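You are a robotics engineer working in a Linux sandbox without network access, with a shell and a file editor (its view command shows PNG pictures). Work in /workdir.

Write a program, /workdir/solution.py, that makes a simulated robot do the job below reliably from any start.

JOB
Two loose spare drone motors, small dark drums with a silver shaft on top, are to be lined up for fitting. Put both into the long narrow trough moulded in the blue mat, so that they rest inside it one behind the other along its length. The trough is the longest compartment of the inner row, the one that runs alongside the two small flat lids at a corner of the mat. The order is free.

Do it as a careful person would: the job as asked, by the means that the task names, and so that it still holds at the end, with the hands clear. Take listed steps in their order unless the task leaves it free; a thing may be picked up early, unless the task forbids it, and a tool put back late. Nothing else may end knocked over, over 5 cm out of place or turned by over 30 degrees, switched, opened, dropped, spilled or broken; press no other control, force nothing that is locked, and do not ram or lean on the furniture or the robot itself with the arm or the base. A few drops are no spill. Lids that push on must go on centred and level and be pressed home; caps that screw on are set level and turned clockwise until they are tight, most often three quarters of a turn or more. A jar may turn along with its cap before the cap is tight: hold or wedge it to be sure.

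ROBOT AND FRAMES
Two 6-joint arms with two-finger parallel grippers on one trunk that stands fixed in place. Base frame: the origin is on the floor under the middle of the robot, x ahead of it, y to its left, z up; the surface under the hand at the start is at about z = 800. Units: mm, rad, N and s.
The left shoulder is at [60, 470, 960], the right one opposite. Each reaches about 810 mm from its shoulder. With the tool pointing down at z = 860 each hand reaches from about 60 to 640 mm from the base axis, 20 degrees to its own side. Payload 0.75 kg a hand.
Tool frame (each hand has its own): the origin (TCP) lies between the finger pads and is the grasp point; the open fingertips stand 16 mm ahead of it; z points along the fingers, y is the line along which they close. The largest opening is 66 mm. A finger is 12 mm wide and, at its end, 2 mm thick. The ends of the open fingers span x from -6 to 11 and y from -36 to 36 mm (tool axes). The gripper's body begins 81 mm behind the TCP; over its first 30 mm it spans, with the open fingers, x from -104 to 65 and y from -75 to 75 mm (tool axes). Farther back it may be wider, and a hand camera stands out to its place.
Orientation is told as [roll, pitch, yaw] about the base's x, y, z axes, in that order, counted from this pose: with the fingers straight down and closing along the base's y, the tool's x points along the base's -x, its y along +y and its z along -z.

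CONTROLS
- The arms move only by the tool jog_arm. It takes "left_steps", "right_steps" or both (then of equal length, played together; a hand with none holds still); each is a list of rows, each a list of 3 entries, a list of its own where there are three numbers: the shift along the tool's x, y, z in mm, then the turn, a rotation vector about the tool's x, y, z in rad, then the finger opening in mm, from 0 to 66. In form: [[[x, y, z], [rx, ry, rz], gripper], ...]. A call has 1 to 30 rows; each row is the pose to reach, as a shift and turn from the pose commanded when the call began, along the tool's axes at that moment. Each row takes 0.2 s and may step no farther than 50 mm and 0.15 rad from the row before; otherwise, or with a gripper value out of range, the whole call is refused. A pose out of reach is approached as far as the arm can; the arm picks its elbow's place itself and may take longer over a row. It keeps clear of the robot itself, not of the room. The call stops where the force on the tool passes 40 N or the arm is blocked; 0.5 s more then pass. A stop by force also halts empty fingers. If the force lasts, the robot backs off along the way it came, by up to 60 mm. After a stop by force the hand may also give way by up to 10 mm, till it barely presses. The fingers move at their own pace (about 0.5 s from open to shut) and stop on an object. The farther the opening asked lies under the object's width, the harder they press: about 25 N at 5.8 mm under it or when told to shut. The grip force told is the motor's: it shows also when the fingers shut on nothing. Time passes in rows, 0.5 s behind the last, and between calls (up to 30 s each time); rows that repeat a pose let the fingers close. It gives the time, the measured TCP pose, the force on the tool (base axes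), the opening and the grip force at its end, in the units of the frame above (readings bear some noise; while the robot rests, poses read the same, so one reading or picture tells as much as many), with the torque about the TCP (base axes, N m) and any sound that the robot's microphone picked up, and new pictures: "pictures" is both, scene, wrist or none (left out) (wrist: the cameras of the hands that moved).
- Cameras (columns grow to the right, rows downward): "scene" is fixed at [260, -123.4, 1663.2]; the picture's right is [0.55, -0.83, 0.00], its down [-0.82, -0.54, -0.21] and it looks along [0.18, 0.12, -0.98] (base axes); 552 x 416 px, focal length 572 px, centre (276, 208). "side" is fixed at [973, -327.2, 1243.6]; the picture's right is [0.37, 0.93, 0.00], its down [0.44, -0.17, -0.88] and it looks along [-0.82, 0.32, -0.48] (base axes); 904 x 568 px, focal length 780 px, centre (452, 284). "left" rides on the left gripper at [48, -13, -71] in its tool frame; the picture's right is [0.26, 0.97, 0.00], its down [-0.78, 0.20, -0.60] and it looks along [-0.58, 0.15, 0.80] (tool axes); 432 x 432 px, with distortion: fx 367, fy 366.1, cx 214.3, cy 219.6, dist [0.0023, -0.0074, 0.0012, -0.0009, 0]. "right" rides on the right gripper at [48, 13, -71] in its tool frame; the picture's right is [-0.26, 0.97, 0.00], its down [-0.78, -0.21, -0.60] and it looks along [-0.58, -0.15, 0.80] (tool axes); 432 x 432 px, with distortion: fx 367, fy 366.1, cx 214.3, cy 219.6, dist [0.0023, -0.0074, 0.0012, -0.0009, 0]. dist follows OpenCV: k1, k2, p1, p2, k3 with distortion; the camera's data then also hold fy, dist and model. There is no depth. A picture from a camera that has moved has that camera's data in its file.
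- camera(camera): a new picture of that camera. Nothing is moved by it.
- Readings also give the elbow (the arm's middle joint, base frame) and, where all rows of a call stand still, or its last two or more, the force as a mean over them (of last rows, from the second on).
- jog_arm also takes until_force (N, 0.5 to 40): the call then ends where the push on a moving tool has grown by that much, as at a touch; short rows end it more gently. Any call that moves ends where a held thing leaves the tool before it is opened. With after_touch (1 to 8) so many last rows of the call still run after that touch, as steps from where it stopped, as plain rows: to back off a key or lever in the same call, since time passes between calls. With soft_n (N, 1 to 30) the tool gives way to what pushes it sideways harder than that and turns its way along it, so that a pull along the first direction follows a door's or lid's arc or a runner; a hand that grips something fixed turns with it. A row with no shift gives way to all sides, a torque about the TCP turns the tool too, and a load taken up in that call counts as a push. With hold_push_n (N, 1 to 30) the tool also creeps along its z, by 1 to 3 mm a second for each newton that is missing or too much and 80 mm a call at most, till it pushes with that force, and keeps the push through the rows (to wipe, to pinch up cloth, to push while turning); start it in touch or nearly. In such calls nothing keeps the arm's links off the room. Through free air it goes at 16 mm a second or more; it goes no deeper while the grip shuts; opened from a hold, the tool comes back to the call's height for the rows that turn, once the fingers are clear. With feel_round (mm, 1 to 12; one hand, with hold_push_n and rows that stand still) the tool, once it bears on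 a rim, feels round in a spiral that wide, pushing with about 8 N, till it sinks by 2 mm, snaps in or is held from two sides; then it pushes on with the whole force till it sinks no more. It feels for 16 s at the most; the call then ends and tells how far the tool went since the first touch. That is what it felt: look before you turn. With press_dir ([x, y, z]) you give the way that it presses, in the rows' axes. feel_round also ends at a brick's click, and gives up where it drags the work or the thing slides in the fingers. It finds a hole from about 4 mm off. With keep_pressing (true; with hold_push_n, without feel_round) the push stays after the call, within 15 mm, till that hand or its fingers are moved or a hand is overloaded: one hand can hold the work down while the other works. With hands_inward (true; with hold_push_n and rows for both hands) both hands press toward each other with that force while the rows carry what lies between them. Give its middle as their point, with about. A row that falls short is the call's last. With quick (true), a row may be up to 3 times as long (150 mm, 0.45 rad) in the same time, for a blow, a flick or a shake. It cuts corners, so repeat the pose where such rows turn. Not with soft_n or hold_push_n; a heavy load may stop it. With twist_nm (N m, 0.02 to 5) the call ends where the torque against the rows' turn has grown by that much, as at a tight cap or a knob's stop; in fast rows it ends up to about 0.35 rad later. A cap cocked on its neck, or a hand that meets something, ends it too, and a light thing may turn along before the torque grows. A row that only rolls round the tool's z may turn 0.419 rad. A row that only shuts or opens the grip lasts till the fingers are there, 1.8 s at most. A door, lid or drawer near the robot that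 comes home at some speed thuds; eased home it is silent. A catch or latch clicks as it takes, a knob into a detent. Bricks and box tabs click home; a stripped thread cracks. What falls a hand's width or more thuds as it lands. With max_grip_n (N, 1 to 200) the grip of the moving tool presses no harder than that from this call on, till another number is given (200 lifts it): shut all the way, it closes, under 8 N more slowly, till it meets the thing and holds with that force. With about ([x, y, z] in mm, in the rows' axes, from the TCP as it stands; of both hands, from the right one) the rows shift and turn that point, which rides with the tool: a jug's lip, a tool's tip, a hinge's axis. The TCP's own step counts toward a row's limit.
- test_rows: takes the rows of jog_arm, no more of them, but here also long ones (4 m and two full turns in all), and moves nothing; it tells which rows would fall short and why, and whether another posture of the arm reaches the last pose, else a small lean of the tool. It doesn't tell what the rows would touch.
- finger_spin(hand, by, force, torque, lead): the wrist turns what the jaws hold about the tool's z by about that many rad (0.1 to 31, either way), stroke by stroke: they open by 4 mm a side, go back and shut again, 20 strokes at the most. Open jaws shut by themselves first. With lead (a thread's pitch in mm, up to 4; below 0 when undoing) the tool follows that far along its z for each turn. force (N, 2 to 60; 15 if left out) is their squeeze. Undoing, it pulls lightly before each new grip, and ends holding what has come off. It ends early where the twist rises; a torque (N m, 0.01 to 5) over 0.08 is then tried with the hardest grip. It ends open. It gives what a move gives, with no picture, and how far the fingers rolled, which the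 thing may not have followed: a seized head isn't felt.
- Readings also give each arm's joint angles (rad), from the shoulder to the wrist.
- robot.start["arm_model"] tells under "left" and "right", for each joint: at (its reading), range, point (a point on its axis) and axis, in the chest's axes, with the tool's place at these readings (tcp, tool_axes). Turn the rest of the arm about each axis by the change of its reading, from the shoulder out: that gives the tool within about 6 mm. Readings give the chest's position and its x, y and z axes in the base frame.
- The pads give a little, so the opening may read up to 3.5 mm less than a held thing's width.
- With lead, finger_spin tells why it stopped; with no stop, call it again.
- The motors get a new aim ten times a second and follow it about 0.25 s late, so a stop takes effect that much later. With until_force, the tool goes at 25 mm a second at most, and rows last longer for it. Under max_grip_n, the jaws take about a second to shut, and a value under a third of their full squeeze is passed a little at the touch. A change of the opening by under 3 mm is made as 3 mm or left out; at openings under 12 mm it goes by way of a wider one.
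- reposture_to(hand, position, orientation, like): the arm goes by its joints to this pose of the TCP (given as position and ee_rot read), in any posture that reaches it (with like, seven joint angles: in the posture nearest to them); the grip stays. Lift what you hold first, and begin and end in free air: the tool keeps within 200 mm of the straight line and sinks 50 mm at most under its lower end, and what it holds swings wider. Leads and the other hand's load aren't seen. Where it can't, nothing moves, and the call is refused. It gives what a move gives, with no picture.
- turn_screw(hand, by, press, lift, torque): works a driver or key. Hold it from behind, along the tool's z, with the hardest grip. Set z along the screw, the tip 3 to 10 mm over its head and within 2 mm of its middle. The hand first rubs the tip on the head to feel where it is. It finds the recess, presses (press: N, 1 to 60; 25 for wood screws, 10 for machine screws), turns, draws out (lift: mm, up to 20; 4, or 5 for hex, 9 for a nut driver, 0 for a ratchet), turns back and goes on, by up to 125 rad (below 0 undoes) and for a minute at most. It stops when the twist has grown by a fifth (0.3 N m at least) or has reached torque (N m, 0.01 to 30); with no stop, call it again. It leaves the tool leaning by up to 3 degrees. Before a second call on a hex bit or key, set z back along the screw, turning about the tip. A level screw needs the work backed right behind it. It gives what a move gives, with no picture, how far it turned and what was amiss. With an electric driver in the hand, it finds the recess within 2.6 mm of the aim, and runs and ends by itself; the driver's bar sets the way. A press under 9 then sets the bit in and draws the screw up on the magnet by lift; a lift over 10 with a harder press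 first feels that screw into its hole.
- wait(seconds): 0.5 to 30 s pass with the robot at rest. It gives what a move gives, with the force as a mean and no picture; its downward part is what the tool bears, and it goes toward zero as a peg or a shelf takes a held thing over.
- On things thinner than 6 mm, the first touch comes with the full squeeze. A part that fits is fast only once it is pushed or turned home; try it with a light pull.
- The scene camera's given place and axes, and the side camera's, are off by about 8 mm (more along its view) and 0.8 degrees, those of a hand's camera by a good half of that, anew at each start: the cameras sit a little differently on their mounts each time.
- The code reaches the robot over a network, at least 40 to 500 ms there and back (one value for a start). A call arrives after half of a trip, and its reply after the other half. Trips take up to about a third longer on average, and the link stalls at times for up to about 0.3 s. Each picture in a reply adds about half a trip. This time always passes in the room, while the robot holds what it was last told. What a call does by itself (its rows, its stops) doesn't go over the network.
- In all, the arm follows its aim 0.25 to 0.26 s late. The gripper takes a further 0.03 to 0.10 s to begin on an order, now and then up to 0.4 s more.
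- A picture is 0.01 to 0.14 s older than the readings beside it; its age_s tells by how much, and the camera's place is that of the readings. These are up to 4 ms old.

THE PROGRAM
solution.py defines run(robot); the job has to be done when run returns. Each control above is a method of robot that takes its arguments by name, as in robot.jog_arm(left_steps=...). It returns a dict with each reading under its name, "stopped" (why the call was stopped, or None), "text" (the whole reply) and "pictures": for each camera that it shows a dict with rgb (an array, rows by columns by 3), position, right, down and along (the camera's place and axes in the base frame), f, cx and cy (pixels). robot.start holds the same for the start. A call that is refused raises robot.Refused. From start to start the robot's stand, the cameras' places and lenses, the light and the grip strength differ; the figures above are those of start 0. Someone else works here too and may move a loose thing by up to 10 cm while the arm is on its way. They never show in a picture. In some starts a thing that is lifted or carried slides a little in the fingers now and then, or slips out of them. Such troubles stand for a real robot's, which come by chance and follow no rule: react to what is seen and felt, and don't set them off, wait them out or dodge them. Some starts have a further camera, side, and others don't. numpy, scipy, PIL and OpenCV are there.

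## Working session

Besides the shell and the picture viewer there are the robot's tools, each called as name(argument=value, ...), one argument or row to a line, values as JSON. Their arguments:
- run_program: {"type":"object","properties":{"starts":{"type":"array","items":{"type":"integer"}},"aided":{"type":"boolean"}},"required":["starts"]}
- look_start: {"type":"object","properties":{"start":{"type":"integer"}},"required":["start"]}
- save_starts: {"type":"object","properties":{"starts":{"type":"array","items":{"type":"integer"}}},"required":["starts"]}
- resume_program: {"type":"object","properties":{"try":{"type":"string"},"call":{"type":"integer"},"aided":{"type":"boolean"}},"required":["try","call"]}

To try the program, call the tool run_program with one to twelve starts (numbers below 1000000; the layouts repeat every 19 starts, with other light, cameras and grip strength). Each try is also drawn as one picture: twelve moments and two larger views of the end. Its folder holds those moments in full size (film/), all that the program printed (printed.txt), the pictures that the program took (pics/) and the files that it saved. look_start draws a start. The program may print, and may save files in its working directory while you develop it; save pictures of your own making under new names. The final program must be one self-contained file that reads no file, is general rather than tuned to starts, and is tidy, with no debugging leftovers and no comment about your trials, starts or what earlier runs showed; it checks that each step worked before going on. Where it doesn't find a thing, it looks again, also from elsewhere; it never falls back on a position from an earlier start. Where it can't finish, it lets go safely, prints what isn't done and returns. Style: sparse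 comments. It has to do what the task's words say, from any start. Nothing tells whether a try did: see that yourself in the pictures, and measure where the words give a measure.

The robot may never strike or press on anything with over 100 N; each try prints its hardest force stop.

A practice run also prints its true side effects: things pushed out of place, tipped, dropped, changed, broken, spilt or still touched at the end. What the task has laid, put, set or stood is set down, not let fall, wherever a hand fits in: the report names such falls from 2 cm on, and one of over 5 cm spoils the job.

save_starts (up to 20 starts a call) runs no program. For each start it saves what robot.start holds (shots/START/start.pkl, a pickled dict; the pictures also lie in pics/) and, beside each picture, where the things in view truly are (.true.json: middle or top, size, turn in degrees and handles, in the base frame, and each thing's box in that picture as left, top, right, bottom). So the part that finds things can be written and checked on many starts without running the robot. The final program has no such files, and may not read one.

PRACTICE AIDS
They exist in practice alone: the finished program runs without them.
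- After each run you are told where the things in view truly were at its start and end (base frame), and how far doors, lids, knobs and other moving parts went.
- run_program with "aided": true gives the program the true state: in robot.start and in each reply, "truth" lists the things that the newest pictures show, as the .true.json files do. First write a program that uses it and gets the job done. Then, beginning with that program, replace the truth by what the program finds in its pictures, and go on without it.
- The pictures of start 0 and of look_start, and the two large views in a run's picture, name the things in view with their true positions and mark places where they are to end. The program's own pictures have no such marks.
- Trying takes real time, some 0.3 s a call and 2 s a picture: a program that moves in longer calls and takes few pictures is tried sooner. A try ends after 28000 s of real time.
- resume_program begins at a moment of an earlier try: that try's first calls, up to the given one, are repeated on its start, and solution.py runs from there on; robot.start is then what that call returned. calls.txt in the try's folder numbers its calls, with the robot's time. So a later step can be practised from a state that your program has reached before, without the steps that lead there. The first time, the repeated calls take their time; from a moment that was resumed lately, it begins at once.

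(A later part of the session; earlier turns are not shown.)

```bash
cd /workdir && ls dev runs && cat dev/p1_vision.py
```

```text
dev:
ba.py
base.py
build.sh
core.py
dbg.py
fr.py
kin.py
mont.py
ortho.py
p1_vision.py
p2_arm.py
p3_task.py
p9_debug.py
t1.py
t10.py
t11.py
t12.py
t13.py
t2.py
t3.py
t4.py
t5.py
t6.py
t7.py
t8.py
t9.py
vis.py
x1.py
x2.py
x3.py

runs:
002_start0
003_start0
003_start1
003_start2
004_start0
004_start1
005_start0
005_start3
006_start3
007_start0
007_start1
007_start2
007_start3
007_start4
007_start5
008_start0
008_start1
008_start2
008_start4
"""Sets two drone motors into the long trough of the blue work mat.

Every camera is placed against the mat's moulded edges, so all aiming is done in the mat's
frame: origin under its middle, x toward the trough, y toward the lids' corner, z up (mm).
"""
from collections import namedtuple

import cv2
import numpy as np
from scipy.spatial import cKDTree
from scipy.spatial.transform import Rotation

TABLE_Z = 800.0
MAT_HALF = np.array([152.5, 225.0])
FLOOR = 2.0
TROUGH_LOW, TROUGH_HIGH = np.array([70.7, 48.1]), np.array([107.8, 218.9])
TROUGH_X = (TROUGH_LOW[0] + TROUGH_HIGH[0]) / 2
BASE_R, DRUM_R, RIM_R = 13.0, 14.0, 13.6
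BELL_H, DRUM_H, SHAFT_H = 12.0, 16.0, 31.0
TIP_X, TIP_Z = 6.0, 16.0  # the fingertips' lower corner, in the tool's frame

RIDGE, OUTLINE, RIM = range(3)
# axis square to the edge, place on it, height, side of the lighter face, kind, stretches
MAT_EDGES = (
    (0, 65.9, 6.0, 1, RIDGE, ((-160, 214),)),
    (0, 70.7, 6.0, -1, RIDGE, ((52, 214), (-47, 41), (-138, -57), (-172, -147))),
    (0, 107.8, 5.9, 1, RIDGE, ((52, 80), (110, 154), (186, 214), (-47, 41), (-138, -57), (-172, -147))),
    (0, 113.6, 5.9, -1, RIDGE, ((-8, 70), (-172, -41))),
    (0, 144.8, 5.9, 1, RIDGE, ((-8, 70), (-172, -41))),
    (0, 110.8, 8.5, 1, RIDGE, ((110, 144), (185, 219))),
    (0, 103.8, 8.5, 1, RIDGE, ((91, 100), (166, 175))),
    (0, -146.2, 3.0, -1, RIDGE, ((-170, 212),)),
    (1, 218.9, 5.5, 1, RIDGE, ((74, 104),)),
    (1, 219.7, 2.5, 1, RIDGE, ((-138, 60),)),
    (1, 48.1, 5.7, -1, RIDGE, ((74, 99),)),
    (1, 43.4, 5.7, 1, RIDGE, ((74, 99),)),
    (1, -51.2, 5.9, -1, RIDGE, ((74, 105),)),
    (1, -54.9, 5.9, 1, RIDGE, ((74, 105),)),
    (1, -141.4, 5.9, -1, RIDGE, ((74, 105),)),
    (1, -145.1, 5.9, 1, RIDGE, ((74, 105),)),
    (1, -175.5, 6.0, -1, RIDGE, ((-138, 58), (74, 105), (117, 142))),
    (1, -180.9, 6.0, 1, RIDGE, ((-138, 65),)),
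    (1, 150.4, 8.5, 1, RIDGE, ((115, 150),)),
    (1, 147.7, 8.5, -1, RIDGE, ((115, 150),)),
    (1, 74.7, 8.5, 1, RIDGE, ((116, 143),)),
    (1, -11.0, 5.9, -1, RIDGE, ((117, 142),)),
    (1, -39.1, 5.9, 1, RIDGE, ((117, 142),)),
    (0, 152.5, 6.6, -1, OUTLINE, ((-215, 70),)),
    (0, 153.5, 9.6, -1, OUTLINE, ((78, 144), (154, 219))),
    (0, -152.5, 3.2, 1, OUTLINE, ((-170, 215),)),
    (1, 225.0, 3.5, -1, OUTLINE, ((-143, 60),)),
    (1, 225.0, 6.1, -1, OUTLINE, ((70, 108),)),
    (1, 224.8, 7.3, -1, OUTLINE, ((116, 150),)),
    (1, -225.0, 7.1, 1, OUTLINE, ((-143, 143),)),
)

Fit = namedtuple("Fit", "camera count share points")
norm = np.linalg.norm
inv = np.linalg.inv


def rot(vector):
    return Rotation.from_rotvec(vector).as_matrix()


def rotvec(matrix):
    return Rotation.from_matrix(matrix).as_rotvec()


def frame(axes=np.eye(3), place=(0, 0, 0)):
    pose = np.eye(4)
    pose[:3, :3], pose[:3, 3] = axes, place
    return pose


def apply(pose, points):
    return np.asarray(points) @ pose[:3, :3].T + pose[:3, 3]


def nudge(pose, pivot, change):
    """Turns a pose about the pivot by change[:3] and shifts it by change[3:]."""
    turn = rot(change[:3])
    return frame(turn, pivot - turn @ pivot + change[3:]) @ pose


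def spread(turn, shift):
    return np.r_[np.broadcast_to(turn, 3), np.broadcast_to(shift, 3)].astype(float)


# An edge model has a row for each point: place, tangent, way to the lighter side, kind.

def segment(start, end, light, kind, pitch=1.0):
    start, end = np.array(start, float), np.array(end, float)
    length = norm(end - start)
    rest = np.r_[(end - start) / length, light, kind]
    return np.array([np.r_[p, rest] for p in np.linspace(start, end, int(length / pitch) + 1)])


MAT_POINTS = np.vstack([
    segment(*[((at, t, z), (t, at, z))[axis] for t in stretch], np.eye(3)[axis] * side, kind)
    for axis, at, z, side, kind, stretches in MAT_EDGES for stretch in stretches])


def mat_model(eye):
    model = MAT_POINTS.copy()
    faces_eye = ((eye - model[:, :3]) * model[:, 6:9]).sum(1) < 0
    model[faces_eye & (model[:, 9] == OUTLINE), 2] = 0.3
    return model


def finger_model(gap):
    parts = []
    for side in (-1, 1):
        y = side * gap / 2
        parts += [
            segment((-2.5, y, TIP_Z), (6, y, TIP_Z), (0, -side, 1), OUTLINE, 0.4),
            segment((-3.3, y, TIP_Z - 1.5), (-9.4, y + 1.6 * side, TIP_Z - 20), (-1, -side, 0), OUTLINE, 0.4),
            segment((7.5, y + 1.1 * side, TIP_Z - 1.5), (11.2, y + 9.2 * side, TIP_Z - 20), (1, side, 0), OUTLINE, 0.4)]
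    return np.vstack(parts)


def motor_model(eye):
    """The drum's visible rims, with the origin in the middle of its top."""
    rows = []
    for angle in np.linspace(0, 2 * np.pi, 120, endpoint=False):
        out = np.array([np.cos(angle), np.sin(angle), 0])
        along = np.array([-out[1], out[0], 0])
        if out @ eye > DRUM_R + 0.15 * eye[2]:
            rows.append(np.r_[out * RIM_R - (0, 0, 1), along, -out, RIM])
        elif out @ eye < DRUM_R:
            rows.append(np.r_[out * RIM_R, along, out, OUTLINE])
    return np.array(rows)


def sample(image, pixels):
    pixels = np.asarray(pixels, np.float32)
    grid = pixels.reshape(-1, pixels.shape[-2], 2)
    return cv2.remap(image, grid, None, cv2.INTER_LINEAR, borderValue=0).reshape(pixels.shape[:-1])


class Picture:
    def __init__(self, data):
        self.f = np.array([data["f"], data.get("fy", data["f"])], float)
        self.centre = np.array([data["cx"], data["cy"]], float)
        axes = np.array([data["right"], data["down"], data["along"]], float).T
        self.told = frame(Rotation.from_matrix(axes).as_matrix(), data["position"])
        self.rgb = np.ascontiguousarray(data["rgb"][..., :3])
        self.size = np.array(self.rgb.shape[1::-1])
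        if data.get("dist") is not None:
            lens = np.array([[self.f[0], 0, self.centre[0]], [0, self.f[1], self.centre[1]], [0, 0, 1]])
            maps = cv2.initUndistortRectifyMap(lens, np.asarray(data["dist"], float), None, lens,
                                               self.rgb.shape[1::-1], cv2.CV_32FC1)
            self.rgb = cv2.remap(self.rgb, *maps, cv2.INTER_LINEAR, borderMode=cv2.BORDER_REPLICATE)
        red, green, blue = cv2.split(cv2.GaussianBlur(self.rgb.astype(np.float32), (0, 0), 0.8))
        tint = blue - red
        bluish = (tint > 30) & (tint > 0.3 * blue) & (green > 0.45 * blue)
        level = float(np.percentile(tint[bluish], 60)) if bluish.any() else 100.0
        self.blue = (bluish & (tint > 0.45 * level)).astype(np.float32)
        self.grey = ((tint < 0.3 * blue + 4) & (tint < 0.45 * level)).astype(np.float32)
        self.channels = (np.log(green + blue + 20), tint / (2 * level), np.log(red + 30) / 3)
        self.distances = {}

    def project(self, camera, points):
        local = (points - camera[:3, 3]) @ camera[:3, :3]
        return local[..., :2] / np.maximum(local[..., 2:], 1e-3) * self.f + self.centre

    def inside(self, pixels, margin=0):
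        return ((pixels > margin) & (pixels < self.size - 1 - margin)).all(-1)

    def in_view(self, camera, model, spacing, margin):
        """Evenly spaced model points with their pixels, normals in the picture and kinds."""
        points = model[:, :3]
        pixels = self.project(camera, points)
        along = self.project(camera, points + model[:, 3:6]) - pixels
        normals = along[:, ::-1] * (1, -1) / (norm(along, axis=1, keepdims=True) + 1e-9)
        normals *= np.sign(((self.project(camera, points + model[:, 6:9]) - pixels) * normals).sum(1))[:, None]
        steps = np.minimum(norm(np.diff(pixels, axis=0, prepend=0), axis=1) / spacing, 1)
        keep = (np.diff(np.floor(np.cumsum(steps)), prepend=-1) > 0) & self.inside(pixels, margin)
        keep &= (points - camera[:3, 3]) @ camera[:3, 2] > 10
        return points[keep], pixels[keep], normals[keep], model[keep, 9].astype(int)

    def jacobian(self, camera, points, pivot):
        pixels = self.project(camera, points)
        return np.stack([(self.project(nudge(camera, pivot, step), points) - pixels) / step.max()
                         for step in np.diag(spread(1e-4, 1e-2))], -1)

    def edge_distances(self, kind):
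        """Distance to the nearest edge of this kind, for each of 16 directions."""
        if kind not in self.distances:
            gx, gy = (cv2.Sobel(self.channels[kind], -1, *order) / 8 for order in ((1, 0), (0, 1)))
            strength = np.hypot(gx, gy)
            allowed, least = np.ones(strength.shape, bool), 0.025
            if kind == RIDGE:
                allowed = cv2.erode(self.blue, np.ones((5, 5))) > 0
                least = max(0.006, 3 * np.median(strength[allowed])) if allowed.any() else 1
            edges = cv2.Canny((gx * 1e4).astype(np.int16), (gy * 1e4).astype(np.int16),
                              least * 0.7e4, least * 1.2e4, L2gradient=True) > 0
            self.distances[kind] = np.minimum(100, [cv2.distanceTransform(
                (~(edges & allowed & (gx * np.cos(a) + gy * np.sin(a) > 0.92 * strength))).astype(np.uint8),
                cv2.DIST_L2, 3) for a in np.arange(16) * np.pi / 8])
        return self.distances[kind]

    def search(self, camera, model, pivot, sigma):
        """Annealed random search for changes of the camera that lay the model on edges."""
        random = np.random.default_rng(0)
        points, pixels, normals, kinds = self.in_view(camera, model, 6, -40)
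        if len(points) < 6:
            return []
        few = random.permutation(len(points))[:260]
        points, pixels, normals, kinds = points[few], pixels[few], normals[few], kinds[few]
        used, slot = np.unique(kinds, return_inverse=True)
        maps = np.concatenate([self.edge_distances(kind) for kind in used])
        layer = np.rint(np.arctan2(normals[:, 1], normals[:, 0]) * 8 / np.pi).astype(int) % 16 + 16 * slot
        jacobian = self.jacobian(camera, points, pivot) * sigma
        across = np.einsum("pi,pij->pj", normals, jacobian)
        gains, modes = np.linalg.eigh(across.T @ across / len(points))
        gains = np.sqrt(np.abs(gains) + 1e-9)
        trials = random.standard_normal((4000, 6))
        for slack in (8, 6, 4.5, 3.3, 2.5, 2, 1.5):
            moved = pixels + (trials @ jacobian.reshape(-1, 6).T).reshape(len(trials), -1, 2)
            column, row = np.moveaxis(np.clip(np.rint(moved), 0, self.size - 1).astype(int), -1, 0)
            scores = (self.inside(moved) / (1 + (maps[layer, row, column] / slack) ** 2)).mean(1)
            ranked = trials[np.argsort(0.004 * (trials ** 2).sum(1) - scores)[:700]]
            best = []
            while len(ranked) and len(best) < 40:
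                best.append(ranked[0])
                ranked = ranked[norm((ranked - ranked[0]) @ modes * gains, axis=1) > 0.6 * slack]
            trials = np.repeat(best, 50, axis=0)
            jitter = random.standard_normal(trials.shape) * np.minimum(0.5, 0.35 * slack / gains)
            trials = np.vstack([best, trials + jitter @ modes.T])
        return [trial * sigma for trial in best[:5]]

    def match(self, camera, model, reach):
        """Looks for each model point's edge along its normal."""
        points, pixels, normals, kinds = self.in_view(camera, model, 3, 3)
        offsets = np.arange(-reach - 3, reach + 3.1, 0.5)
        line = pixels[:, None] + offsets[:, None] * normals[:, None]
        if not len(points):
            return points, pixels, normals, kinds > 0, kinds > 0
        values = np.choose(kinds[:, None], [sample(channel, line) for channel in self.channels])
        blue, inside = sample(self.blue, line) > 0.5, self.inside(line)
        high, low = blue[:, 12:], blue[:, :-12]
        valid = np.choose(kinds[:, None], [high & low, high & ~low, ~high]) & inside[:, 12:] & inside[:, :-12]
        slope, offsets = (values[:, 8:-4] - values[:, 4:-8]) / 2, offsets[7:-7]
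        before, here, after = slope[:, :-2], slope[:, 1:-1], slope[:, 2:]
        peaks = here * ((here >= before) & (here >= after) & valid[:, 1:-1])
        at = np.arange(len(points)), (peaks * (1 - 0.4 * (offsets / reach) ** 2)).argmax(1)
        curve = np.minimum(before[at] - 2 * here[at] + after[at], -1e-6)
        offset = offsets[at[1]] + np.clip((before[at] - after[at]) / curve / 4, -0.5, 0.5)
        found = peaks[at] > np.where(kinds == RIDGE, 0.006, 0.02)
        shown = (kinds == RIM) | blue[:, -1] & (blue[:, 0] | (kinds != RIDGE))
        return points, pixels + offset[:, None] * normals, normals, found, shown

    def refine(self, camera, model, pivot, sigma, change):
        for reach in (5, 3, 2.5, 2):
            points, targets, normals, found, shown = self.match(nudge(camera, pivot, change), model, reach)
            for _ in range(3):
                trial = nudge(camera, pivot, change)
                misses = ((targets - self.project(trial, points)) * normals).sum(1)
                rows = np.einsum("pi,pij->pj", normals, self.jacobian(trial, points, pivot + change[3:]))
                weights = 0.25 * found / (1 + (3 * misses / reach) ** 2)
                change = change + np.linalg.solve(rows.T * weights @ rows + np.diag(sigma ** -2),
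                                                  rows.T @ (weights * misses) - change / sigma ** 2)
        good = found & (np.abs(misses) < 1.2)
        result = Fit(nudge(camera, pivot, change), int(good.sum()),
                     good.sum() / max(1, (shown | good).sum()), points[good])
        return result.count * np.sqrt(result.share) - 0.7 * ((change / sigma) ** 2).sum(), result

    def fit(self, camera, model, pivot, sigma):
        """The camera's pose in the model's frame, from a guess that is good to about sigma."""
        pivot = np.asarray(pivot, float)
        starts = [np.zeros(6)] + self.search(camera, model, pivot, sigma)
        return max((self.refine(camera, model, pivot, sigma, start) for start in starts), key=lambda r: r[0])[1]


def find_mat(picture):
    """The mat's pose in the base frame and the camera's pose in the mat's, or None."""
    cell, cells = 5.0, 300
    ticks = (np.arange(cells) - cells // 2) * cell
    grid = np.stack([*np.meshgrid(ticks, ticks, indexing="ij"), np.full((cells, cells), 4.0)], -1)
    votes = 1.3 * picture.blue - 0.3
    box = tuple(int(n) | 1 for n in 2 * MAT_HALF[::-1] / cell)
    best = -np.inf, None
    for yaw in np.radians(np.arange(-90, 90, 2)):
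        plan = frame(rot([0, 0, yaw]), (450, 0, TABLE_Z))
        cover = cv2.blur(sample(votes, picture.project(picture.told, apply(plan, grid))), box)
        peak = np.unravel_index(cover.argmax(), cover.shape)
        if cover[peak] > best[0]:
            best = cover[peak], plan @ frame(place=(*grid[peak][:2], 0))
    fits = []
    for mat in (best[1], best[1] @ frame(rot([0, 0, np.pi]))):
        camera = inv(mat) @ picture.told
        fits.append((mat, picture.fit(camera, mat_model(camera[:3, 3]), (0, 0, 0), spread(0.02, (6, 6, 12)))))
    (_, worse), (mat, fit) = sorted(fits, key=lambda pair: pair[1].count)
    if fit.count < 150 or fit.share < 0.5 or fit.count < 1.15 * worse.count:
        return None
    seen = picture.told @ inv(fit.camera)
    mat = frame(rot([0, 0, np.arctan2(seen[1, 0], seen[0, 0])]), (*seen[:2, 3], TABLE_Z))
    return mat, fit.camera


def fit_motor(picture, camera, guess, sigma):
    """Refines the pose of a motor's top; the camera and the result share one frame."""
    local = inv(guess) @ camera
    fit = picture.fit(local, motor_model(local[:3, 3]), (0, 0, 0), sigma)
    return camera @ inv(fit.camera), fit


def spot_motors(picture, camera):
    """Feet of standing motors, best first: grey discs with a light hub and rim round dark spoked gaps."""
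    reach = MAT_HALF + 25
    grid = np.stack(np.meshgrid(*[np.arange(-r, r) for r in reach], [FLOOR + DRUM_H], indexing="ij"), -1)[:, :, 0]
    pixels = picture.project(camera, grid)
    radius = np.hypot(*np.mgrid[-21:22, -21:22])

    def mean(image, inner, outer):
        kernel = ((radius >= inner) & (radius <= outer)).astype(np.float32)
        return cv2.filter2D(image, -1, kernel / kernel.sum())

    grey, blue, red = (sample(image, pixels) for image in (picture.grey, picture.blue, 3 * picture.channels[RIM]))
    disc, ring, gaps = mean(grey, 0, 12), mean(blue, 16, 21), mean(red, 6, 10.5)
    hub, rim = mean(red, 0, 4.5) - gaps, mean(red, 12, 13.5) - gaps
    grain = mean(np.abs(red - cv2.GaussianBlur(red, (0, 0), 2)), 5, 10)
    likeness = ring + np.minimum(hub, 0.3) + 3 * np.minimum(grain, 0.2)
    roundness = (disc + 0.5 * ring) * (disc > 0.75) * (ring > 0.35)
    found = []
    while roundness.max() > 0:
        peak = np.unravel_index(roundness.argmax(), roundness.shape)
        if likeness[peak] > 1.05 and rim[peak] > -0.55:
            found.append((likeness[peak], grid[peak] - (0, 0, DRUM_H)))
        roundness[norm(grid - grid[peak], axis=-1) < 22] = 0
    return [foot for _, foot in sorted(found, key=lambda pair: -pair[0])]
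```

```bash
cd /workdir && cat dev/p2_arm.py
```

```text
class Trouble(Exception):
    """A step didn't work out."""


def attitude(heading, lean):
    """Fingers down, leaning out toward the heading, closing level and square to it."""
    return rot([0, 0, heading]) @ rot([0, -lean, 0]) @ np.diag([-1.0, 1, -1])


def blend(start, end, part):
    turn = rot(part * rotvec(end[:3, :3] @ start[:3, :3].T))
    return frame(turn @ start[:3, :3], start[:3, 3] + part * (end[:3, 3] - start[:3, 3]))


def steps_between(start, end, pace, turn):
    way = inv(start) @ end
    return int(np.ceil(max(norm(way[:3, 3]) / pace, norm(rotvec(way[:3, :3])) / turn, 1)))


def shifted(pose, shift):
    return frame(place=shift) @ pose


def backed(pose, distance):
    return pose @ frame(place=(0, 0, -distance))


class Arm:
    """Moves one arm in the frame of its readings. Each joint's command leads it by its sag and friction."""

    FRICTION = np.array([4, 22, 5, 2, 4, 2]) / 1000

    def __init__(self, robot, side):
        self.robot, self.side = robot, side
        self.reply = start = robot.start
        model = start["arm_model"][side]
        chest = frame(np.array(start["chest axes"], float).T, start["chest position"])
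        axes = np.array(model["axis"], float) @ chest[:3, :3].T
        self.used = norm(axes, axis=1) > 0.5
        self.axes = axes[self.used] / norm(axes[self.used], axis=1, keepdims=True)
        self.pivots = apply(chest, model["point"])[self.used]
        self.rest = np.array(model["at"])[self.used]
        self.rest_tool = chest @ frame(Rotation.from_matrix(np.transpose(model["tool_axes"])).as_matrix(), model["tcp"])
        self.shoulder = self.pivots[1]
        self.span = norm(self.pivots[2] - self.pivots[1]) + norm(self.pivots[4] - self.pivots[2])
        self.hand_length = norm(self.rest_tool[:3, 3] - self.pivots[4])
        self.sag = np.array([0, -13, 3, 0, -5, 0]) / 1000
        self.opening = min(self.read("finger_gap"), 66)
        self.aim = self.pose()

    def read(self, name):
        return self.reply[f"{self.side}_{name}"]

    def pose(self):
        turn = Rotation.from_euler("xyz", self.read("ee_rot")).as_matrix()
        return frame(turn @ attitude(0, 0), self.read("position"))

    def forward(self, angles):
        chain, pivots, axes = np.eye(4), [], []
        for pivot, axis, angle in zip(self.pivots, self.axes, angles - self.rest):
            pivots.append(apply(chain, pivot))
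            axes.append(chain[:3, :3] @ axis)
            chain = chain @ nudge(np.eye(4), pivot, np.r_[axis * angle, 0, 0, 0])
        tool = chain @ self.rest_tool
        return tool, np.hstack([np.cross(axes, tool[:3, 3] - pivots), axes]).T

    def inverse(self, goal, angles=None):
        angles = np.array(self.read("joint angles"))[self.used] if angles is None else angles
        for _ in range(40):
            tool, jacobian = self.forward(angles)
            miss = np.r_[goal[:3, 3] - tool[:3, 3], rotvec(goal[:3, :3] @ tool[:3, :3].T)]
            step = np.linalg.lstsq(jacobian, miss, rcond=None)[0]
            angles = angles + step / max(1, np.abs(step).max() / 0.2)
            if np.abs(step).max() < 1e-5:
                return angles
        raise Trouble("a pose is out of reach")

    def send(self, aims, look):
        path = []
        for start, end in zip([self.aim] + aims, aims):
            rows = steps_between(start, end, 45, 0.13)
            path += [blend(start, end, (row + 1) / rows) for row in range(rows)]
        while path:
            aims, path = path[:30], path[30:]
            local = [inv(self.aim) @ aim for aim in aims]
            rows = [[pose[:3, 3].tolist(), rotvec(pose[:3, :3]).tolist(), float(self.opening)] for pose in local]
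            self.reply = self.robot.jog_arm(**{f"{self.side}_steps": rows},
                                            pictures="wrist" if look and not path else "none")
            if self.reply["stopped"]:
                self.aim = self.pose()
                raise Trouble(f"the {self.side} arm was stopped: {self.reply['stopped']}")
            self.aim = aims[-1]

    def lead(self, angles, share):
        """How far the command leads these angles, cut down to a share of the friction."""
        beyond = self.inverse(self.aim, angles) - angles - self.sag
        return self.sag + np.clip(beyond, -share * self.FRICTION, share * self.FRICTION)

    def move(self, goals, pace, look=False, learn=True):
        """Goes straight from goal to goal, by about pace mm a row and easing into the last."""
        here = self.pose()
        first = angles = self.inverse(here)
        lead = self.lead(angles, 1.15)
        aims, way = [], np.zeros(6)
        for goal in goals:
            rows = steps_between(here, goal, pace, 0.08)
            parts = np.arange(1, rows + 1) / rows
            if goal is goals[-1]:
                parts = np.r_[parts[:-1], 1 - 0.4 / rows, 1 - 0.1 / rows, 1]
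            for part in parts:
                after = self.inverse(blend(here, goal, part), angles)
                way = np.where(np.abs(after - angles) > 3e-4, np.sign(after - angles), way)
                lead = np.where(way, self.sag + way * self.FRICTION, lead)
                angles = after
                aims.append(self.forward(angles + lead)[0])
            here = goal
        self.send(aims, look)
        if learn:
            reached = self.inverse(self.pose())
            self.sag += 0.5 * np.clip(angles - reached, -0.02, 0.02) * (way * (reached - first) > 0.008)

    def grip(self, opening, look=False):
        """Takes most of the push off the joints, then moves the fingers."""
        angles = self.inverse(self.pose())
        slack = self.forward(angles + self.lead(angles, 0.6))[0]
        self.send([slack], False)
        self.opening = opening
        self.send([slack] * 2, look)

    def park(self):
        here = self.pose()
        rest = frame(attitude(0, 0), (300, np.copysign(370, self.shoulder[1]), TABLE_Z + 220))
        if norm(rest[:3, 3] - here[:3, 3]) > 20:
            rise = [backed(here, 50), shifted(backed(here, 50), (0, 0, 40))] if here[2, 3] < TABLE_Z + 100 else []
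            self.move(rise + [rest], 30, learn=False)


class Hand:
    """Guides an arm in the mat's frame by what its camera shows."""

    def __init__(self, robot, side):
        self.arm = Arm(robot, side)
        self.mat = None
        self.mount = None
        # the true tool against its reading: as seen from high up, and as seen last
        self.anchor = None
        self.error = np.eye(3), np.zeros(3)
        self.picture = None
        self.fixed = False
        self.blind = 0  # how often it has failed to make out the mat
        self.misses = []  # places and headings at which it has failed

    def tool(self, error=None):
        twist, offset = error or self.error
        read = inv(self.mat) @ self.arm.pose()
        return frame(read[:3, :3] @ twist, read[:3, 3] + offset)

    def as_read(self, tool):
        twist, offset = self.error
        return self.mat @ frame(tool[:3, :3] @ twist.T, tool[:3, 3] - offset)

    def camera(self):
        return self.tool() @ self.mount

    def bearing(self, place):
        away = place - apply(inv(self.mat), self.arm.shoulder)
        return np.arctan2(away[1], away[0])

    def stretch(self, tool):
        """The share of its full length that the arm needs for this pose."""
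        wrist = backed(self.as_read(tool), self.arm.hand_length)[:3, 3]
        return norm(wrist - self.arm.shoulder) / self.arm.span

    def go(self, *tools, pace=25, look=True, learn=True):
        self.arm.move([self.as_read(tool) for tool in tools], pace, look, learn)
        if look:
            self.look()

    def look(self):
        """Corrects the tool's pose from the newest picture, if the mat can be made out in it."""
        self.picture = Picture(self.arm.reply["pictures"][self.arm.side])
        self.fixed = False
        if self.mount is None and not self.find_fingers():
            return
        tool = self.tool(self.anchor)
        sigma, least, share = (spread(0.012, 2.5), 80, 0.7) if self.anchor else (spread(0.05, 11), 220, 0.8)
        guess = tool @ self.mount
        fit = self.picture.fit(guess, mat_model(guess[:3, 3]), tool[:3, 3], sigma)
        if fit.count >= least and fit.share > share:
            tool, read = fit.camera @ inv(self.mount), inv(self.mat) @ self.arm.pose()
            self.error = read[:3, :3].T @ tool[:3, :3], tool[:3, 3] - read[:3, 3]
            self.anchor = self.anchor or self.error
            self.fixed = True

    def find_fingers(self):
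        guess = inv(self.arm.pose()) @ self.picture.told
        fit = self.picture.fit(guess, finger_model(self.arm.read("finger_gap")), (0, 0, TIP_Z), spread(0.007, 7))
        if fit.share > 0.75 and min((fit.points[:, 1] > 0).sum(), (fit.points[:, 1] < 0).sum()) >= 25:
            self.mount = fit.camera
        return self.mount is not None

    def measure(self, guess, sigma):
        """The pose of the motor's top near the guess, or None."""
        top, fit = fit_motor(self.picture, self.camera(), guess, sigma)
        rim = 2 * np.pi * RIM_R * self.picture.f[0] / norm(fit.camera[:3, 3]) / 3
        return top if fit.count > max(12, 0.35 * rim) and fit.share > 0.65 else None

    def find(self, foot):
        """The pose of the top of a motor that stands, or leans on a wall, near this place."""
        return self.measure(frame(place=foot + (0, 0, DRUM_H)), spread((0.15, 0.15, 1e-3), 4))

    def motors_in_view(self):
        tops = [self.find(foot) for foot in spot_motors(self.picture, self.camera())[:3]]
        return [top for top in tops if top is not None]
```

```bash
cd /workdir && cat dev/p3_task.py; cat dev/p9_debug.py; cat dev/build.sh; cat dev/dbg.py
```

```text
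OPEN, SQUEEZE, RELEASE = 46.0, 20.0, 38.0
CARRY_HEIGHT, PRESS = 15.0, 3.5
WALLS = cKDTree(MAT_POINTS[MAT_POINTS[:, 2] > FLOOR + 2.5, :2])
# shift across the trough, place along it and cost: the lids' tabs narrow it at two places
BERTHS = ((0, 73, 0), (-2, 96, 25), (0, 121, 3), (0, 132, 0), (0, 145, 3), (-2, 170, 25), (0, 194, 0))
VIEWS = ((-50, 85, 150), (-45, 125, 135), (-70, 50, 150), (-60, 160, 120), (-30, 20, 130), (-130, 120, 170))

Motor = namedtuple("Motor", "foot seated")
Plan = namedtuple("Plan", "hand foot berth lean heading berth_heading")


def grasp_pose(foot, heading, lean):
    """The fingertips down on the floor at both sides of a motor's base: the bell alone slips from them."""
    axes, x = attitude(heading, lean), 1 + DRUM_H / 2 * np.sin(lean)
    return frame(axes, foot - axes @ (x, 0, TIP_Z + 1.3 + (TIP_X - x) * np.tan(lean)))


def grip_depth(held):
    """How far the fingertips reach past the bell of a motor whose top has this pose in the tool's frame."""
    return -apply(inv(held), (TIP_X, 0, TIP_Z))[2] - BELL_H


def tilt_of(top):
    return norm(top[:2, 2])


def foot_of(top):
    """The middle of a motor's base, at the height of its lowest point."""
    return apply(top, (0, 0, -DRUM_H)) - (0, 0, BASE_R * tilt_of(top))


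def in_trough(foot, slack):
    inset = BASE_R - slack
    return bool(np.all(foot[:2] > TROUGH_LOW + inset) and np.all(foot[:2] < TROUGH_HIGH - inset))


def near(place, other, distance=20):
    return norm((place - other)[:2]) < distance


def wall_room(tool, opening):
    """The least room between the mat's walls and the fingertips as they close."""
    tips = [(x, side * y, TIP_Z) for x in np.linspace(-TIP_X, TIP_X + 2, 5) for side in (-1, 1)
            for y in np.linspace(DRUM_R, opening / 2 + 2, 4)]
    return WALLS.query(apply(tool, tips)[:, :2])[0].min()


def clearance(tools, opening, others, loaded=False):
    """The least room between the hand, at any of these poses, and the other motors."""
    balls = [(x, side * y, TIP_Z - depth, 1) for depth in range(0, 50, 7) for side in (-1, 1)
             for x in (-5 - 0.2 * depth, 0, 7 + 0.2 * depth) for y in (opening / 2, opening / 2 + 1 + 0.4 * depth)]
    balls += [(48, y, -71, 16) for y in (-13, 13)] + [(55, y, -81, 10) for y in range(-65, 66, 13)]
    balls = np.array(balls + [(2, 0, TIP_Z - 4, DRUM_R + 2)] * loaded)
    points = np.array([apply(tool, balls[:, :3]) for tool in tools])
    room = np.inf
    for foot in others:
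        out = norm(points[..., :2] - foot[:2], axis=-1)
        for radius, height in ((DRUM_R, DRUM_H), (3, SHAFT_H)):
            gap = np.hypot(np.maximum(out - radius, 0), np.maximum(points[..., 2] - FLOOR - height, 0))
            room = min(room, (gap - balls[:, 3]).min())
    return room


def approach_room(tool, opening, others):
    return clearance([backed(tool, distance) for distance in (0, 12, 25, 40)], opening, others)


def find_route(hand, start, end, others):
    """A way from one grasp pose to another: low and round the other motor if it can be, else over it."""
    along = (end - start)[:2, 3]
    aside = np.array([-along[1], along[0], 0]) / max(norm(along), 1)
    for height in (CARRY_HEIGHT, SHAFT_H + 9):
        first, last = shifted(start, (0, 0, height)), shifted(end, (0, 0, height))
        room = min(7, clearance([first, last], 2 * DRUM_R, others, loaded=True) - 0.5)
        for detour in (0, 25, -25, 50, -50, 75, -75):
            for part in (0.5, 0.25, 0.75)[:3 if detour else 1]:
                via = shifted(blend(first, last, part), detour * aside)
                if detour and (hand.stretch(via) > 0.96 or via[0, 3] > TROUGH_X + 5):
                    continue
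                way = [blend(a, b, t) for a, b in ((first, via), (via, last)) for t in np.linspace(0, 1, 10)]
                if clearance(way, 2 * DRUM_R, others, loaded=True) > room:
                    return [first] + [via] * bool(detour) + [last]
    return [first, last]


def stance(hand, foot, wanted, lean, opening, others):
    """The cost and heading of the best way to stand the fingers round this place, or None."""
    best = None
    for turn in np.radians([0, 12, -12, 24, -24, 36, -36, 50, -50, 65, -65, 80, -80, 95, -95]):
        if best and best[0] <= 12 * abs(turn):
            break
        heading = wanted + turn
        tool = grasp_pose(foot, heading, lean)
        stretch = hand.stretch(tool)
        if abs(heading - hand.bearing(foot)) < 1.6 and stretch < 0.965 and approach_room(tool, opening, others) > 4:
            cost = 12 * abs(turn) + 12 * max(0, 2.5 - wall_room(tool, opening)) + 3000 * max(0, stretch - 0.9) ** 2
            cost += 15 * sum(near(foot, place, 6) and abs(heading - way) < 0.1 for place, way in hand.misses)
            best = min(best or (cost, heading), (cost, heading))
    return best


def plans(hand, foot, berth, others):
    """Ways for this hand to take a motor to a berth, each with its cost."""
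    square = np.pi * np.round(hand.bearing(berth) / np.pi)
    wanted = square + np.clip(hand.bearing(berth) - square, -0.21, 0.21)
    for lean in np.radians(np.arange(16, 39, 3)):
        down = stance(hand, berth, wanted, lean, RELEASE, others)
        up = down and abs(down[1] - square) < 0.45 and stance(hand, foot, down[1], lean, OPEN, others)
        if up:
            yield np.degrees(lean) + down[0] + up[0], Plan(hand, foot, berth, lean, up[1], down[1])


def route_cost(plan, others):
    route = find_route(plan.hand, grasp_pose(plan.foot, plan.heading, plan.lean),
                       grasp_pose(plan.berth, plan.berth_heading, plan.lean), others)
    return 0.04 * norm(np.diff([tool[:3, 3] for tool in route], axis=0), axis=1).sum() + 0.5 * route[0][2, 3]


class Job:
    def __init__(self, robot):
        self.robot = robot
        self.hands = [Hand(robot, side) for side in ("left", "right")]
        self.active = None
        self.held = None  # the gripped motor's top in the tool's frame
        self.motors = []  # the last one seen comes first

    def seated(self):
        return sum(motor.seated for motor in self.motors)

    def others(self, foot):
        return [motor.foot for motor in self.motors if not near(motor.foot, foot)]

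    def forget(self, foot):
        self.motors = [motor for motor in self.motors if not near(motor.foot, foot)]

    def note(self, hand, top):
        foot = foot_of(top)
        self.forget(foot)
        self.motors = [Motor(foot, hand.fixed and in_trough(foot, 1.5) and tilt_of(top) < 0.1)] + self.motors[:1]
        return self.motors[0]

    def look_round(self, hand):
        for top in hand.motors_in_view():
            self.note(hand, top)

    def clear_hands(self):
        self.active = None
        for hand in sorted(self.hands, key=lambda hand: hand.arm.pose()[2, 3]):
            hand.arm.park()

    def survey(self, name):
        """Finds the mat and the motors with a fixed camera."""
        picture = Picture(self.robot.camera(camera=name)["pictures"][name])
        found = find_mat(picture)
        if found is None:
            return []
        mat, camera = found
        for hand in self.hands:
            hand.mat = mat
        return spot_motors(picture, camera)[:2]

    def search(self):
        """Looks for both motors with the arms out of the way, and if need be from the hands."""
        self.clear_hands()
        seated = [motor for motor in self.motors if motor.seated]
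        for name in ("scene", "side"):
            feet = self.survey(name) if name in self.robot.start["pictures"] else []
            if len(feet) == 2:
                self.motors = [Motor(foot, any(near(foot, motor.foot, 6) for motor in seated)) for foot in feet]
                return
        if self.hands[0].mat is None:
            raise Trouble("the mat isn't to be seen")
        self.motors = []
        for hand in self.hands:
            for _ in self.tour(hand):
                self.look_round(hand)
                if len(self.motors) == 2:
                    return
        if len(self.motors) == self.seated():
            raise Trouble("a motor is missing")

    def tour(self, hand):
        """Takes a hand over the mat; halts wherever it has made out its own fingers and the mat."""
        self.clear_hands()
        hand.arm.opening = OPEN
        for view in np.array(VIEWS, float):
            tool = frame(attitude(0.4 * hand.bearing(view), 0.25), view)
            if hand.stretch(tool) < 0.96:
                hand.anchor = None
                hand.go(tool, pace=30, learn=False)
                if hand.fixed:
                    self.active = hand
                    yield view

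    def take_up(self, hand):
        if next(self.tour(hand), None) is None:
            hand.blind += 1
            raise Trouble(f"the {hand.arm.side} hand can't make out the mat")

    def plan(self):
        options = []
        for foot in (motor.foot for motor in self.motors if not motor.seated):
            others = self.others(foot)
            for across, along, tight in BERTHS:
                berth = np.array([TROUGH_X + across, along, FLOOR])
                for hand in self.hands * (not any(near(berth, other, 46) for other in others)):
                    for cost, plan in sorted(plans(hand, foot, berth, others), key=lambda option: option[0])[:1]:
                        cost += tight + route_cost(plan, others) + 10 * (hand is not self.active) + 50 * hand.blind
                        options.append((cost, plan))
        if not options:
            self.motors = []
            raise Trouble("no hand can get at the motor")
        return min(options, key=lambda option: option[0])[1]

    def track(self, hand, foot):
        """The pose of the top of the motor that was at this place."""
        top = hand.find(foot)
        if top is None:
            self.forget(foot)
            raise Trouble("the motor isn't where it was")
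        return top

    def pick(self, plan):
        """Grips the motor, unless a close look shows that it rests in the trough already."""
        hand, foot = plan.hand, plan.foot
        hand.arm.opening = OPEN
        heights, presses = [90, 42, 10], [-PRESS, -PRESS, -2 * PRESS]
        while heights:
            height = heights.pop(0)
            goal = grasp_pose(foot, plan.heading, plan.lean)
            if approach_room(goal, OPEN, self.others(foot)) < 1:
                raise Trouble("the other motor is in the way")
            hand.go(backed(goal, height) if height > 0 else shifted(goal, (0, 0, height)),
                    pace=25 if height > 40 else 8, learn=height > 0)
            top = self.track(hand, foot)
            self.note(hand, top)
            self.look_round(hand)
            foot, seated = self.note(hand, top)
            if seated and height < 90:
                return self.withdraw(hand)
            held = inv(hand.tool()) @ top
            miss = apply(inv(hand.tool()), grasp_pose(foot, plan.heading, plan.lean)[:3, 3])
            print("pick", height, foot.round(1), np.degrees(top[:2, 2]).round(1), miss.round(1), grip_depth(held).round(1))
            astride = abs(miss[0]) < 4 and abs(miss[1]) < 5
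            if height < 0 and astride and grip_depth(held) > 1.5:
                self.held = held
                self.forget(foot)
                hand.arm.grip(SQUEEZE, look=True)
                hand.look()
                return self.check_load(hand)
            if presses and not heights:
                heights = [10] * (not astride) + [presses.pop(0)]
        hand.misses.append((foot, plan.heading))
        raise Trouble("the fingers won't settle round the motor")

    def see_load(self, hand):
        """The pose of the gripped motor's top, which may have slid, or None."""
        if SQUEEZE + 2 < hand.arm.read("finger_gap") < 2 * DRUM_R + 3:
            for drop, sigma in ((0, spread((0.05, 0.05, 1e-3), 2)), (6, spread((0.2, 0.2, 1e-3), 6))):
                top = hand.measure(shifted(hand.tool() @ self.held, (0, 0, -drop)), sigma)
                if top is not None:
                    self.held = inv(hand.tool()) @ top
                    print("held", self.held[:3, 3].round(1), foot_of(top).round(1), np.degrees(top[:2, 2]).round(1), grip_depth(self.held).round(1))
                    return top
        return None

    def check_load(self, hand):
        """The foot of the motor, which has to be safe in the fingers."""
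        top = self.see_load(hand)
        if top is None or grip_depth(self.held) < -1:
            raise Trouble("the motor has slipped")
        return foot_of(top)

    def carry(self, plan, foot):
        hand, start = plan.hand, plan.hand.tool()
        end = grasp_pose(np.r_[plan.berth[:2], foot[2]], plan.berth_heading, plan.lean)
        route = find_route(hand, start, end, self.others(foot))
        rest = route[0][2, 3] - start[2, 3]
        for _ in range(3):
            before = hand.arm.pose()[2, 3]
            hand.go(shifted(hand.tool(), (0, 0, rest)), pace=6)
            rest -= hand.arm.pose()[2, 3] - before
            self.check_load(hand)
            if rest < 3.5:
                break
        level = hand.tool()[2, 3] + rest - route[0][2, 3]
        hand.go(*[shifted(tool, (0, 0, level)) for tool in route[1:]], pace=12)

    def set_down(self, plan):
        hand, axes = plan.hand, attitude(plan.berth_heading, plan.lean)
        height = CARRY_HEIGHT
        for _ in range(8):
            foot = self.check_load(hand)
            miss = foot - plan.berth
            print("place", height, miss.round(1))
            if height < 0 and in_trough(foot, -0.5) and miss[2] < 1.5 - 0.4 * (height + PRESS):
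                break
            centred = hand.fixed and abs(miss[0]) < 2.5 and abs(miss[1]) < 4
            height = min(height, 0) - PRESS if centred and miss[2] < 10 else 7.0
            place = plan.berth + (0, 0, height) - foot_of(frame(axes) @ self.held)
            hand.go(frame(axes, place), pace=5, learn=height > 0)
        else:
            hand.misses.append((plan.berth, plan.berth_heading))
            raise Trouble("the motor won't go into the trough")
        self.let_go(hand)
        self.withdraw(hand)
        top = self.track(hand, foot)
        print("set down at", foot_of(top).round(1), np.degrees(top[:2, 2]).round(1))
        if not self.note(hand, top).seated:
            raise Trouble("the motor doesn't rest in the trough")

    def let_go(self, hand):
        hand.arm.grip(RELEASE)
        self.held = None

    def withdraw(self, hand):
        rise = max(0, 75 - hand.tool()[2, 3])
        hand.go(backed(hand.tool(), 0.35 * rise), backed(hand.tool(), 1.1 * rise), pace=10)

    def recover(self):
        """Puts down what the working hand holds, draws it back and looks what lies there."""
        hand = self.active
        if hand is None:
            return
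        if self.held is not None:
            hand.arm.send([hand.arm.aim], look=True)
            hand.look()
            top = self.see_load(hand)
            height = foot_of(hand.tool() @ self.held)[2] - (FLOOR if top is not None else CARRY_HEIGHT)
            if height > 2:
                hand.go(shifted(hand.tool(), (0, 0, -height - 1)), pace=5, look=False, learn=False)
            self.let_go(hand)
        self.withdraw(hand)
        self.look_round(hand)

    def step(self):
        """Does the next thing that needs doing; tells whether the job is seen to be done."""
        if len(self.motors) < 2 or self.seated() == 2:
            self.search()
            print("loose", self.motors)
            if self.seated() == 2:
                self.clear_hands()
                return True
        plan = self.plan()
        if plan.hand is not self.active:
            self.take_up(plan.hand)
        print("plan", plan.hand.arm.side, plan.foot.round(), plan.berth, np.degrees(plan[3:]).round())
        foot = self.pick(plan)
        if foot is not None:
            self.carry(plan, foot)
            self.set_down(plan)
        return False


def run(robot):
    job = Job(robot)

    def persist(action):
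        for _ in range(3):
            try:
                return action()
            except (Trouble, robot.Refused) as trouble:
                print(f"Trouble: {trouble}.")

    for _ in range(20):
        try:
            if job.step():
                print("Both motors rest in the trough.")
                return
        except (Trouble, robot.Refused) as trouble:
            print(f"Trouble: {trouble}.")
            persist(job.recover)
    persist(job.clear_hands)
    print(f"Not done: {job.seated()} of the 2 motors are known to rest in the trough.")


import pickle as _pickle
_LOG = []
class _Rec:
    def __init__(s, robot):
        s.r = robot; s.start = robot.start; s.Refused = robot.Refused; _LOG.append(('start', None, robot.start))
    def __getattr__(s, name):
        def f(**kw):
            out = getattr(s.r, name)(**kw); _LOG.append((name, kw, out)); return out
        return f
_LOOKS = []
_move = Arm.move
def _m(s, goals, pace, look=False, learn=True):
    p0 = s.pose()[:3, 3]
    _move(s, goals, pace, look, learn)
    print(f'   #{len(_LOG)-1} t{s.reply["time_s"]} {s.side} by', (goals[-1][:3, 3]-p0).round(1), 'miss', (s.pose()[:3, 3]-goals[-1][:3, 3]).round(1), 'F', s.read('ft_force'), 'gap', s.read('finger_gap'), s.read('grip_force'))
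Arm.move = _m
_look = Hand.look
def _l(s):
    _look(s); ok = s.fixed
    print('      look', ok, 'offset', s.error[1].round(1), 'twist', np.degrees(rotvec(s.error[0])).round(1), 'tool', s.tool()[:3, 3].round(1), 'sag', (s.arm.sag*1000).round().astype(int).tolist())
    if s.mount is not None: _LOOKS.append(dict(call=len(_LOG)-1, side=s.arm.side, camera=s.camera(), mount=s.mount, mat=s.mat, ok=ok, anchor=s.anchor, error=s.error, tops=[]))
Hand.look = _l
_meas = Hand.measure
def _me(s, guess, sigma):
    out = _meas(s, guess, sigma)
    _LOOKS[-1]['tops'].append((guess, sigma, out))
    return out
Hand.measure = _me
_run = run
def run(robot):
    import sys, io; out = sys.stdout; sys.stdout = buf = io.StringIO()
    np.set_printoptions(suppress=True, linewidth=200)
    try:
        _run(_Rec(robot))
    finally:
        sys.stdout = out; open('trace.txt', 'w').write(buf.getvalue())
        print('\n'.join(l for l in buf.getvalue().split('\n') if l.startswith(('Trouble', 'plan', 'set', 'Both', 'Not', 'loose', 'EXP'))))
        _pickle.dump((_LOG, _LOOKS), open('log.pkl', 'wb'))
cd /workdir; cat dev/p1_vision.py dev/p2_arm.py dev/p3_task.py > dev/core.py; cp dev/core.py solution.py
[ "$1" = final ] || cat dev/p9_debug.py >> solution.py
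python3 -c "import ast;ast.parse(open('solution.py').read())"
import pickle,glob,json,time,sys
import numpy as np, cv2
np.set_printoptions(precision=1,suppress=True,linewidth=200)
def truth(s):
    T=[]
    for f in glob.glob(f'shots/{s}/pics/*.true.json'): T+=json.load(open(f))['things']
    return T
def overlay(pic,camera,model,scale=1,im=None):
    if im is None: im=cv2.resize(pic.rgb,None,fx=scale,fy=scale,interpolation=cv2.INTER_CUBIC)
    P,tg,n,ok,seen=pic.match(camera,model,2)
    for p,o in zip(pic.project(camera,P),ok):
        cv2.circle(im,tuple(np.int32(((p+.5)*scale-.5)*8)),5,(255,255,0) if o else (255,0,0),-1,cv2.LINE_AA,3)
    return im
def tile(ims,cols,name):
    h=max(i.shape[0] for i in ims);w=max(i.shape[1] for i in ims)
    W=np.zeros((h*((len(ims)+cols-1)//cols),w*cols,3),np.uint8)
    for k,i in enumerate(ims): W[k//cols*h:k//cols*h+i.shape[0],k%cols*w:k%cols*w+i.shape[1]]=i
    cv2.imwrite(name,W[...,::-1])
```

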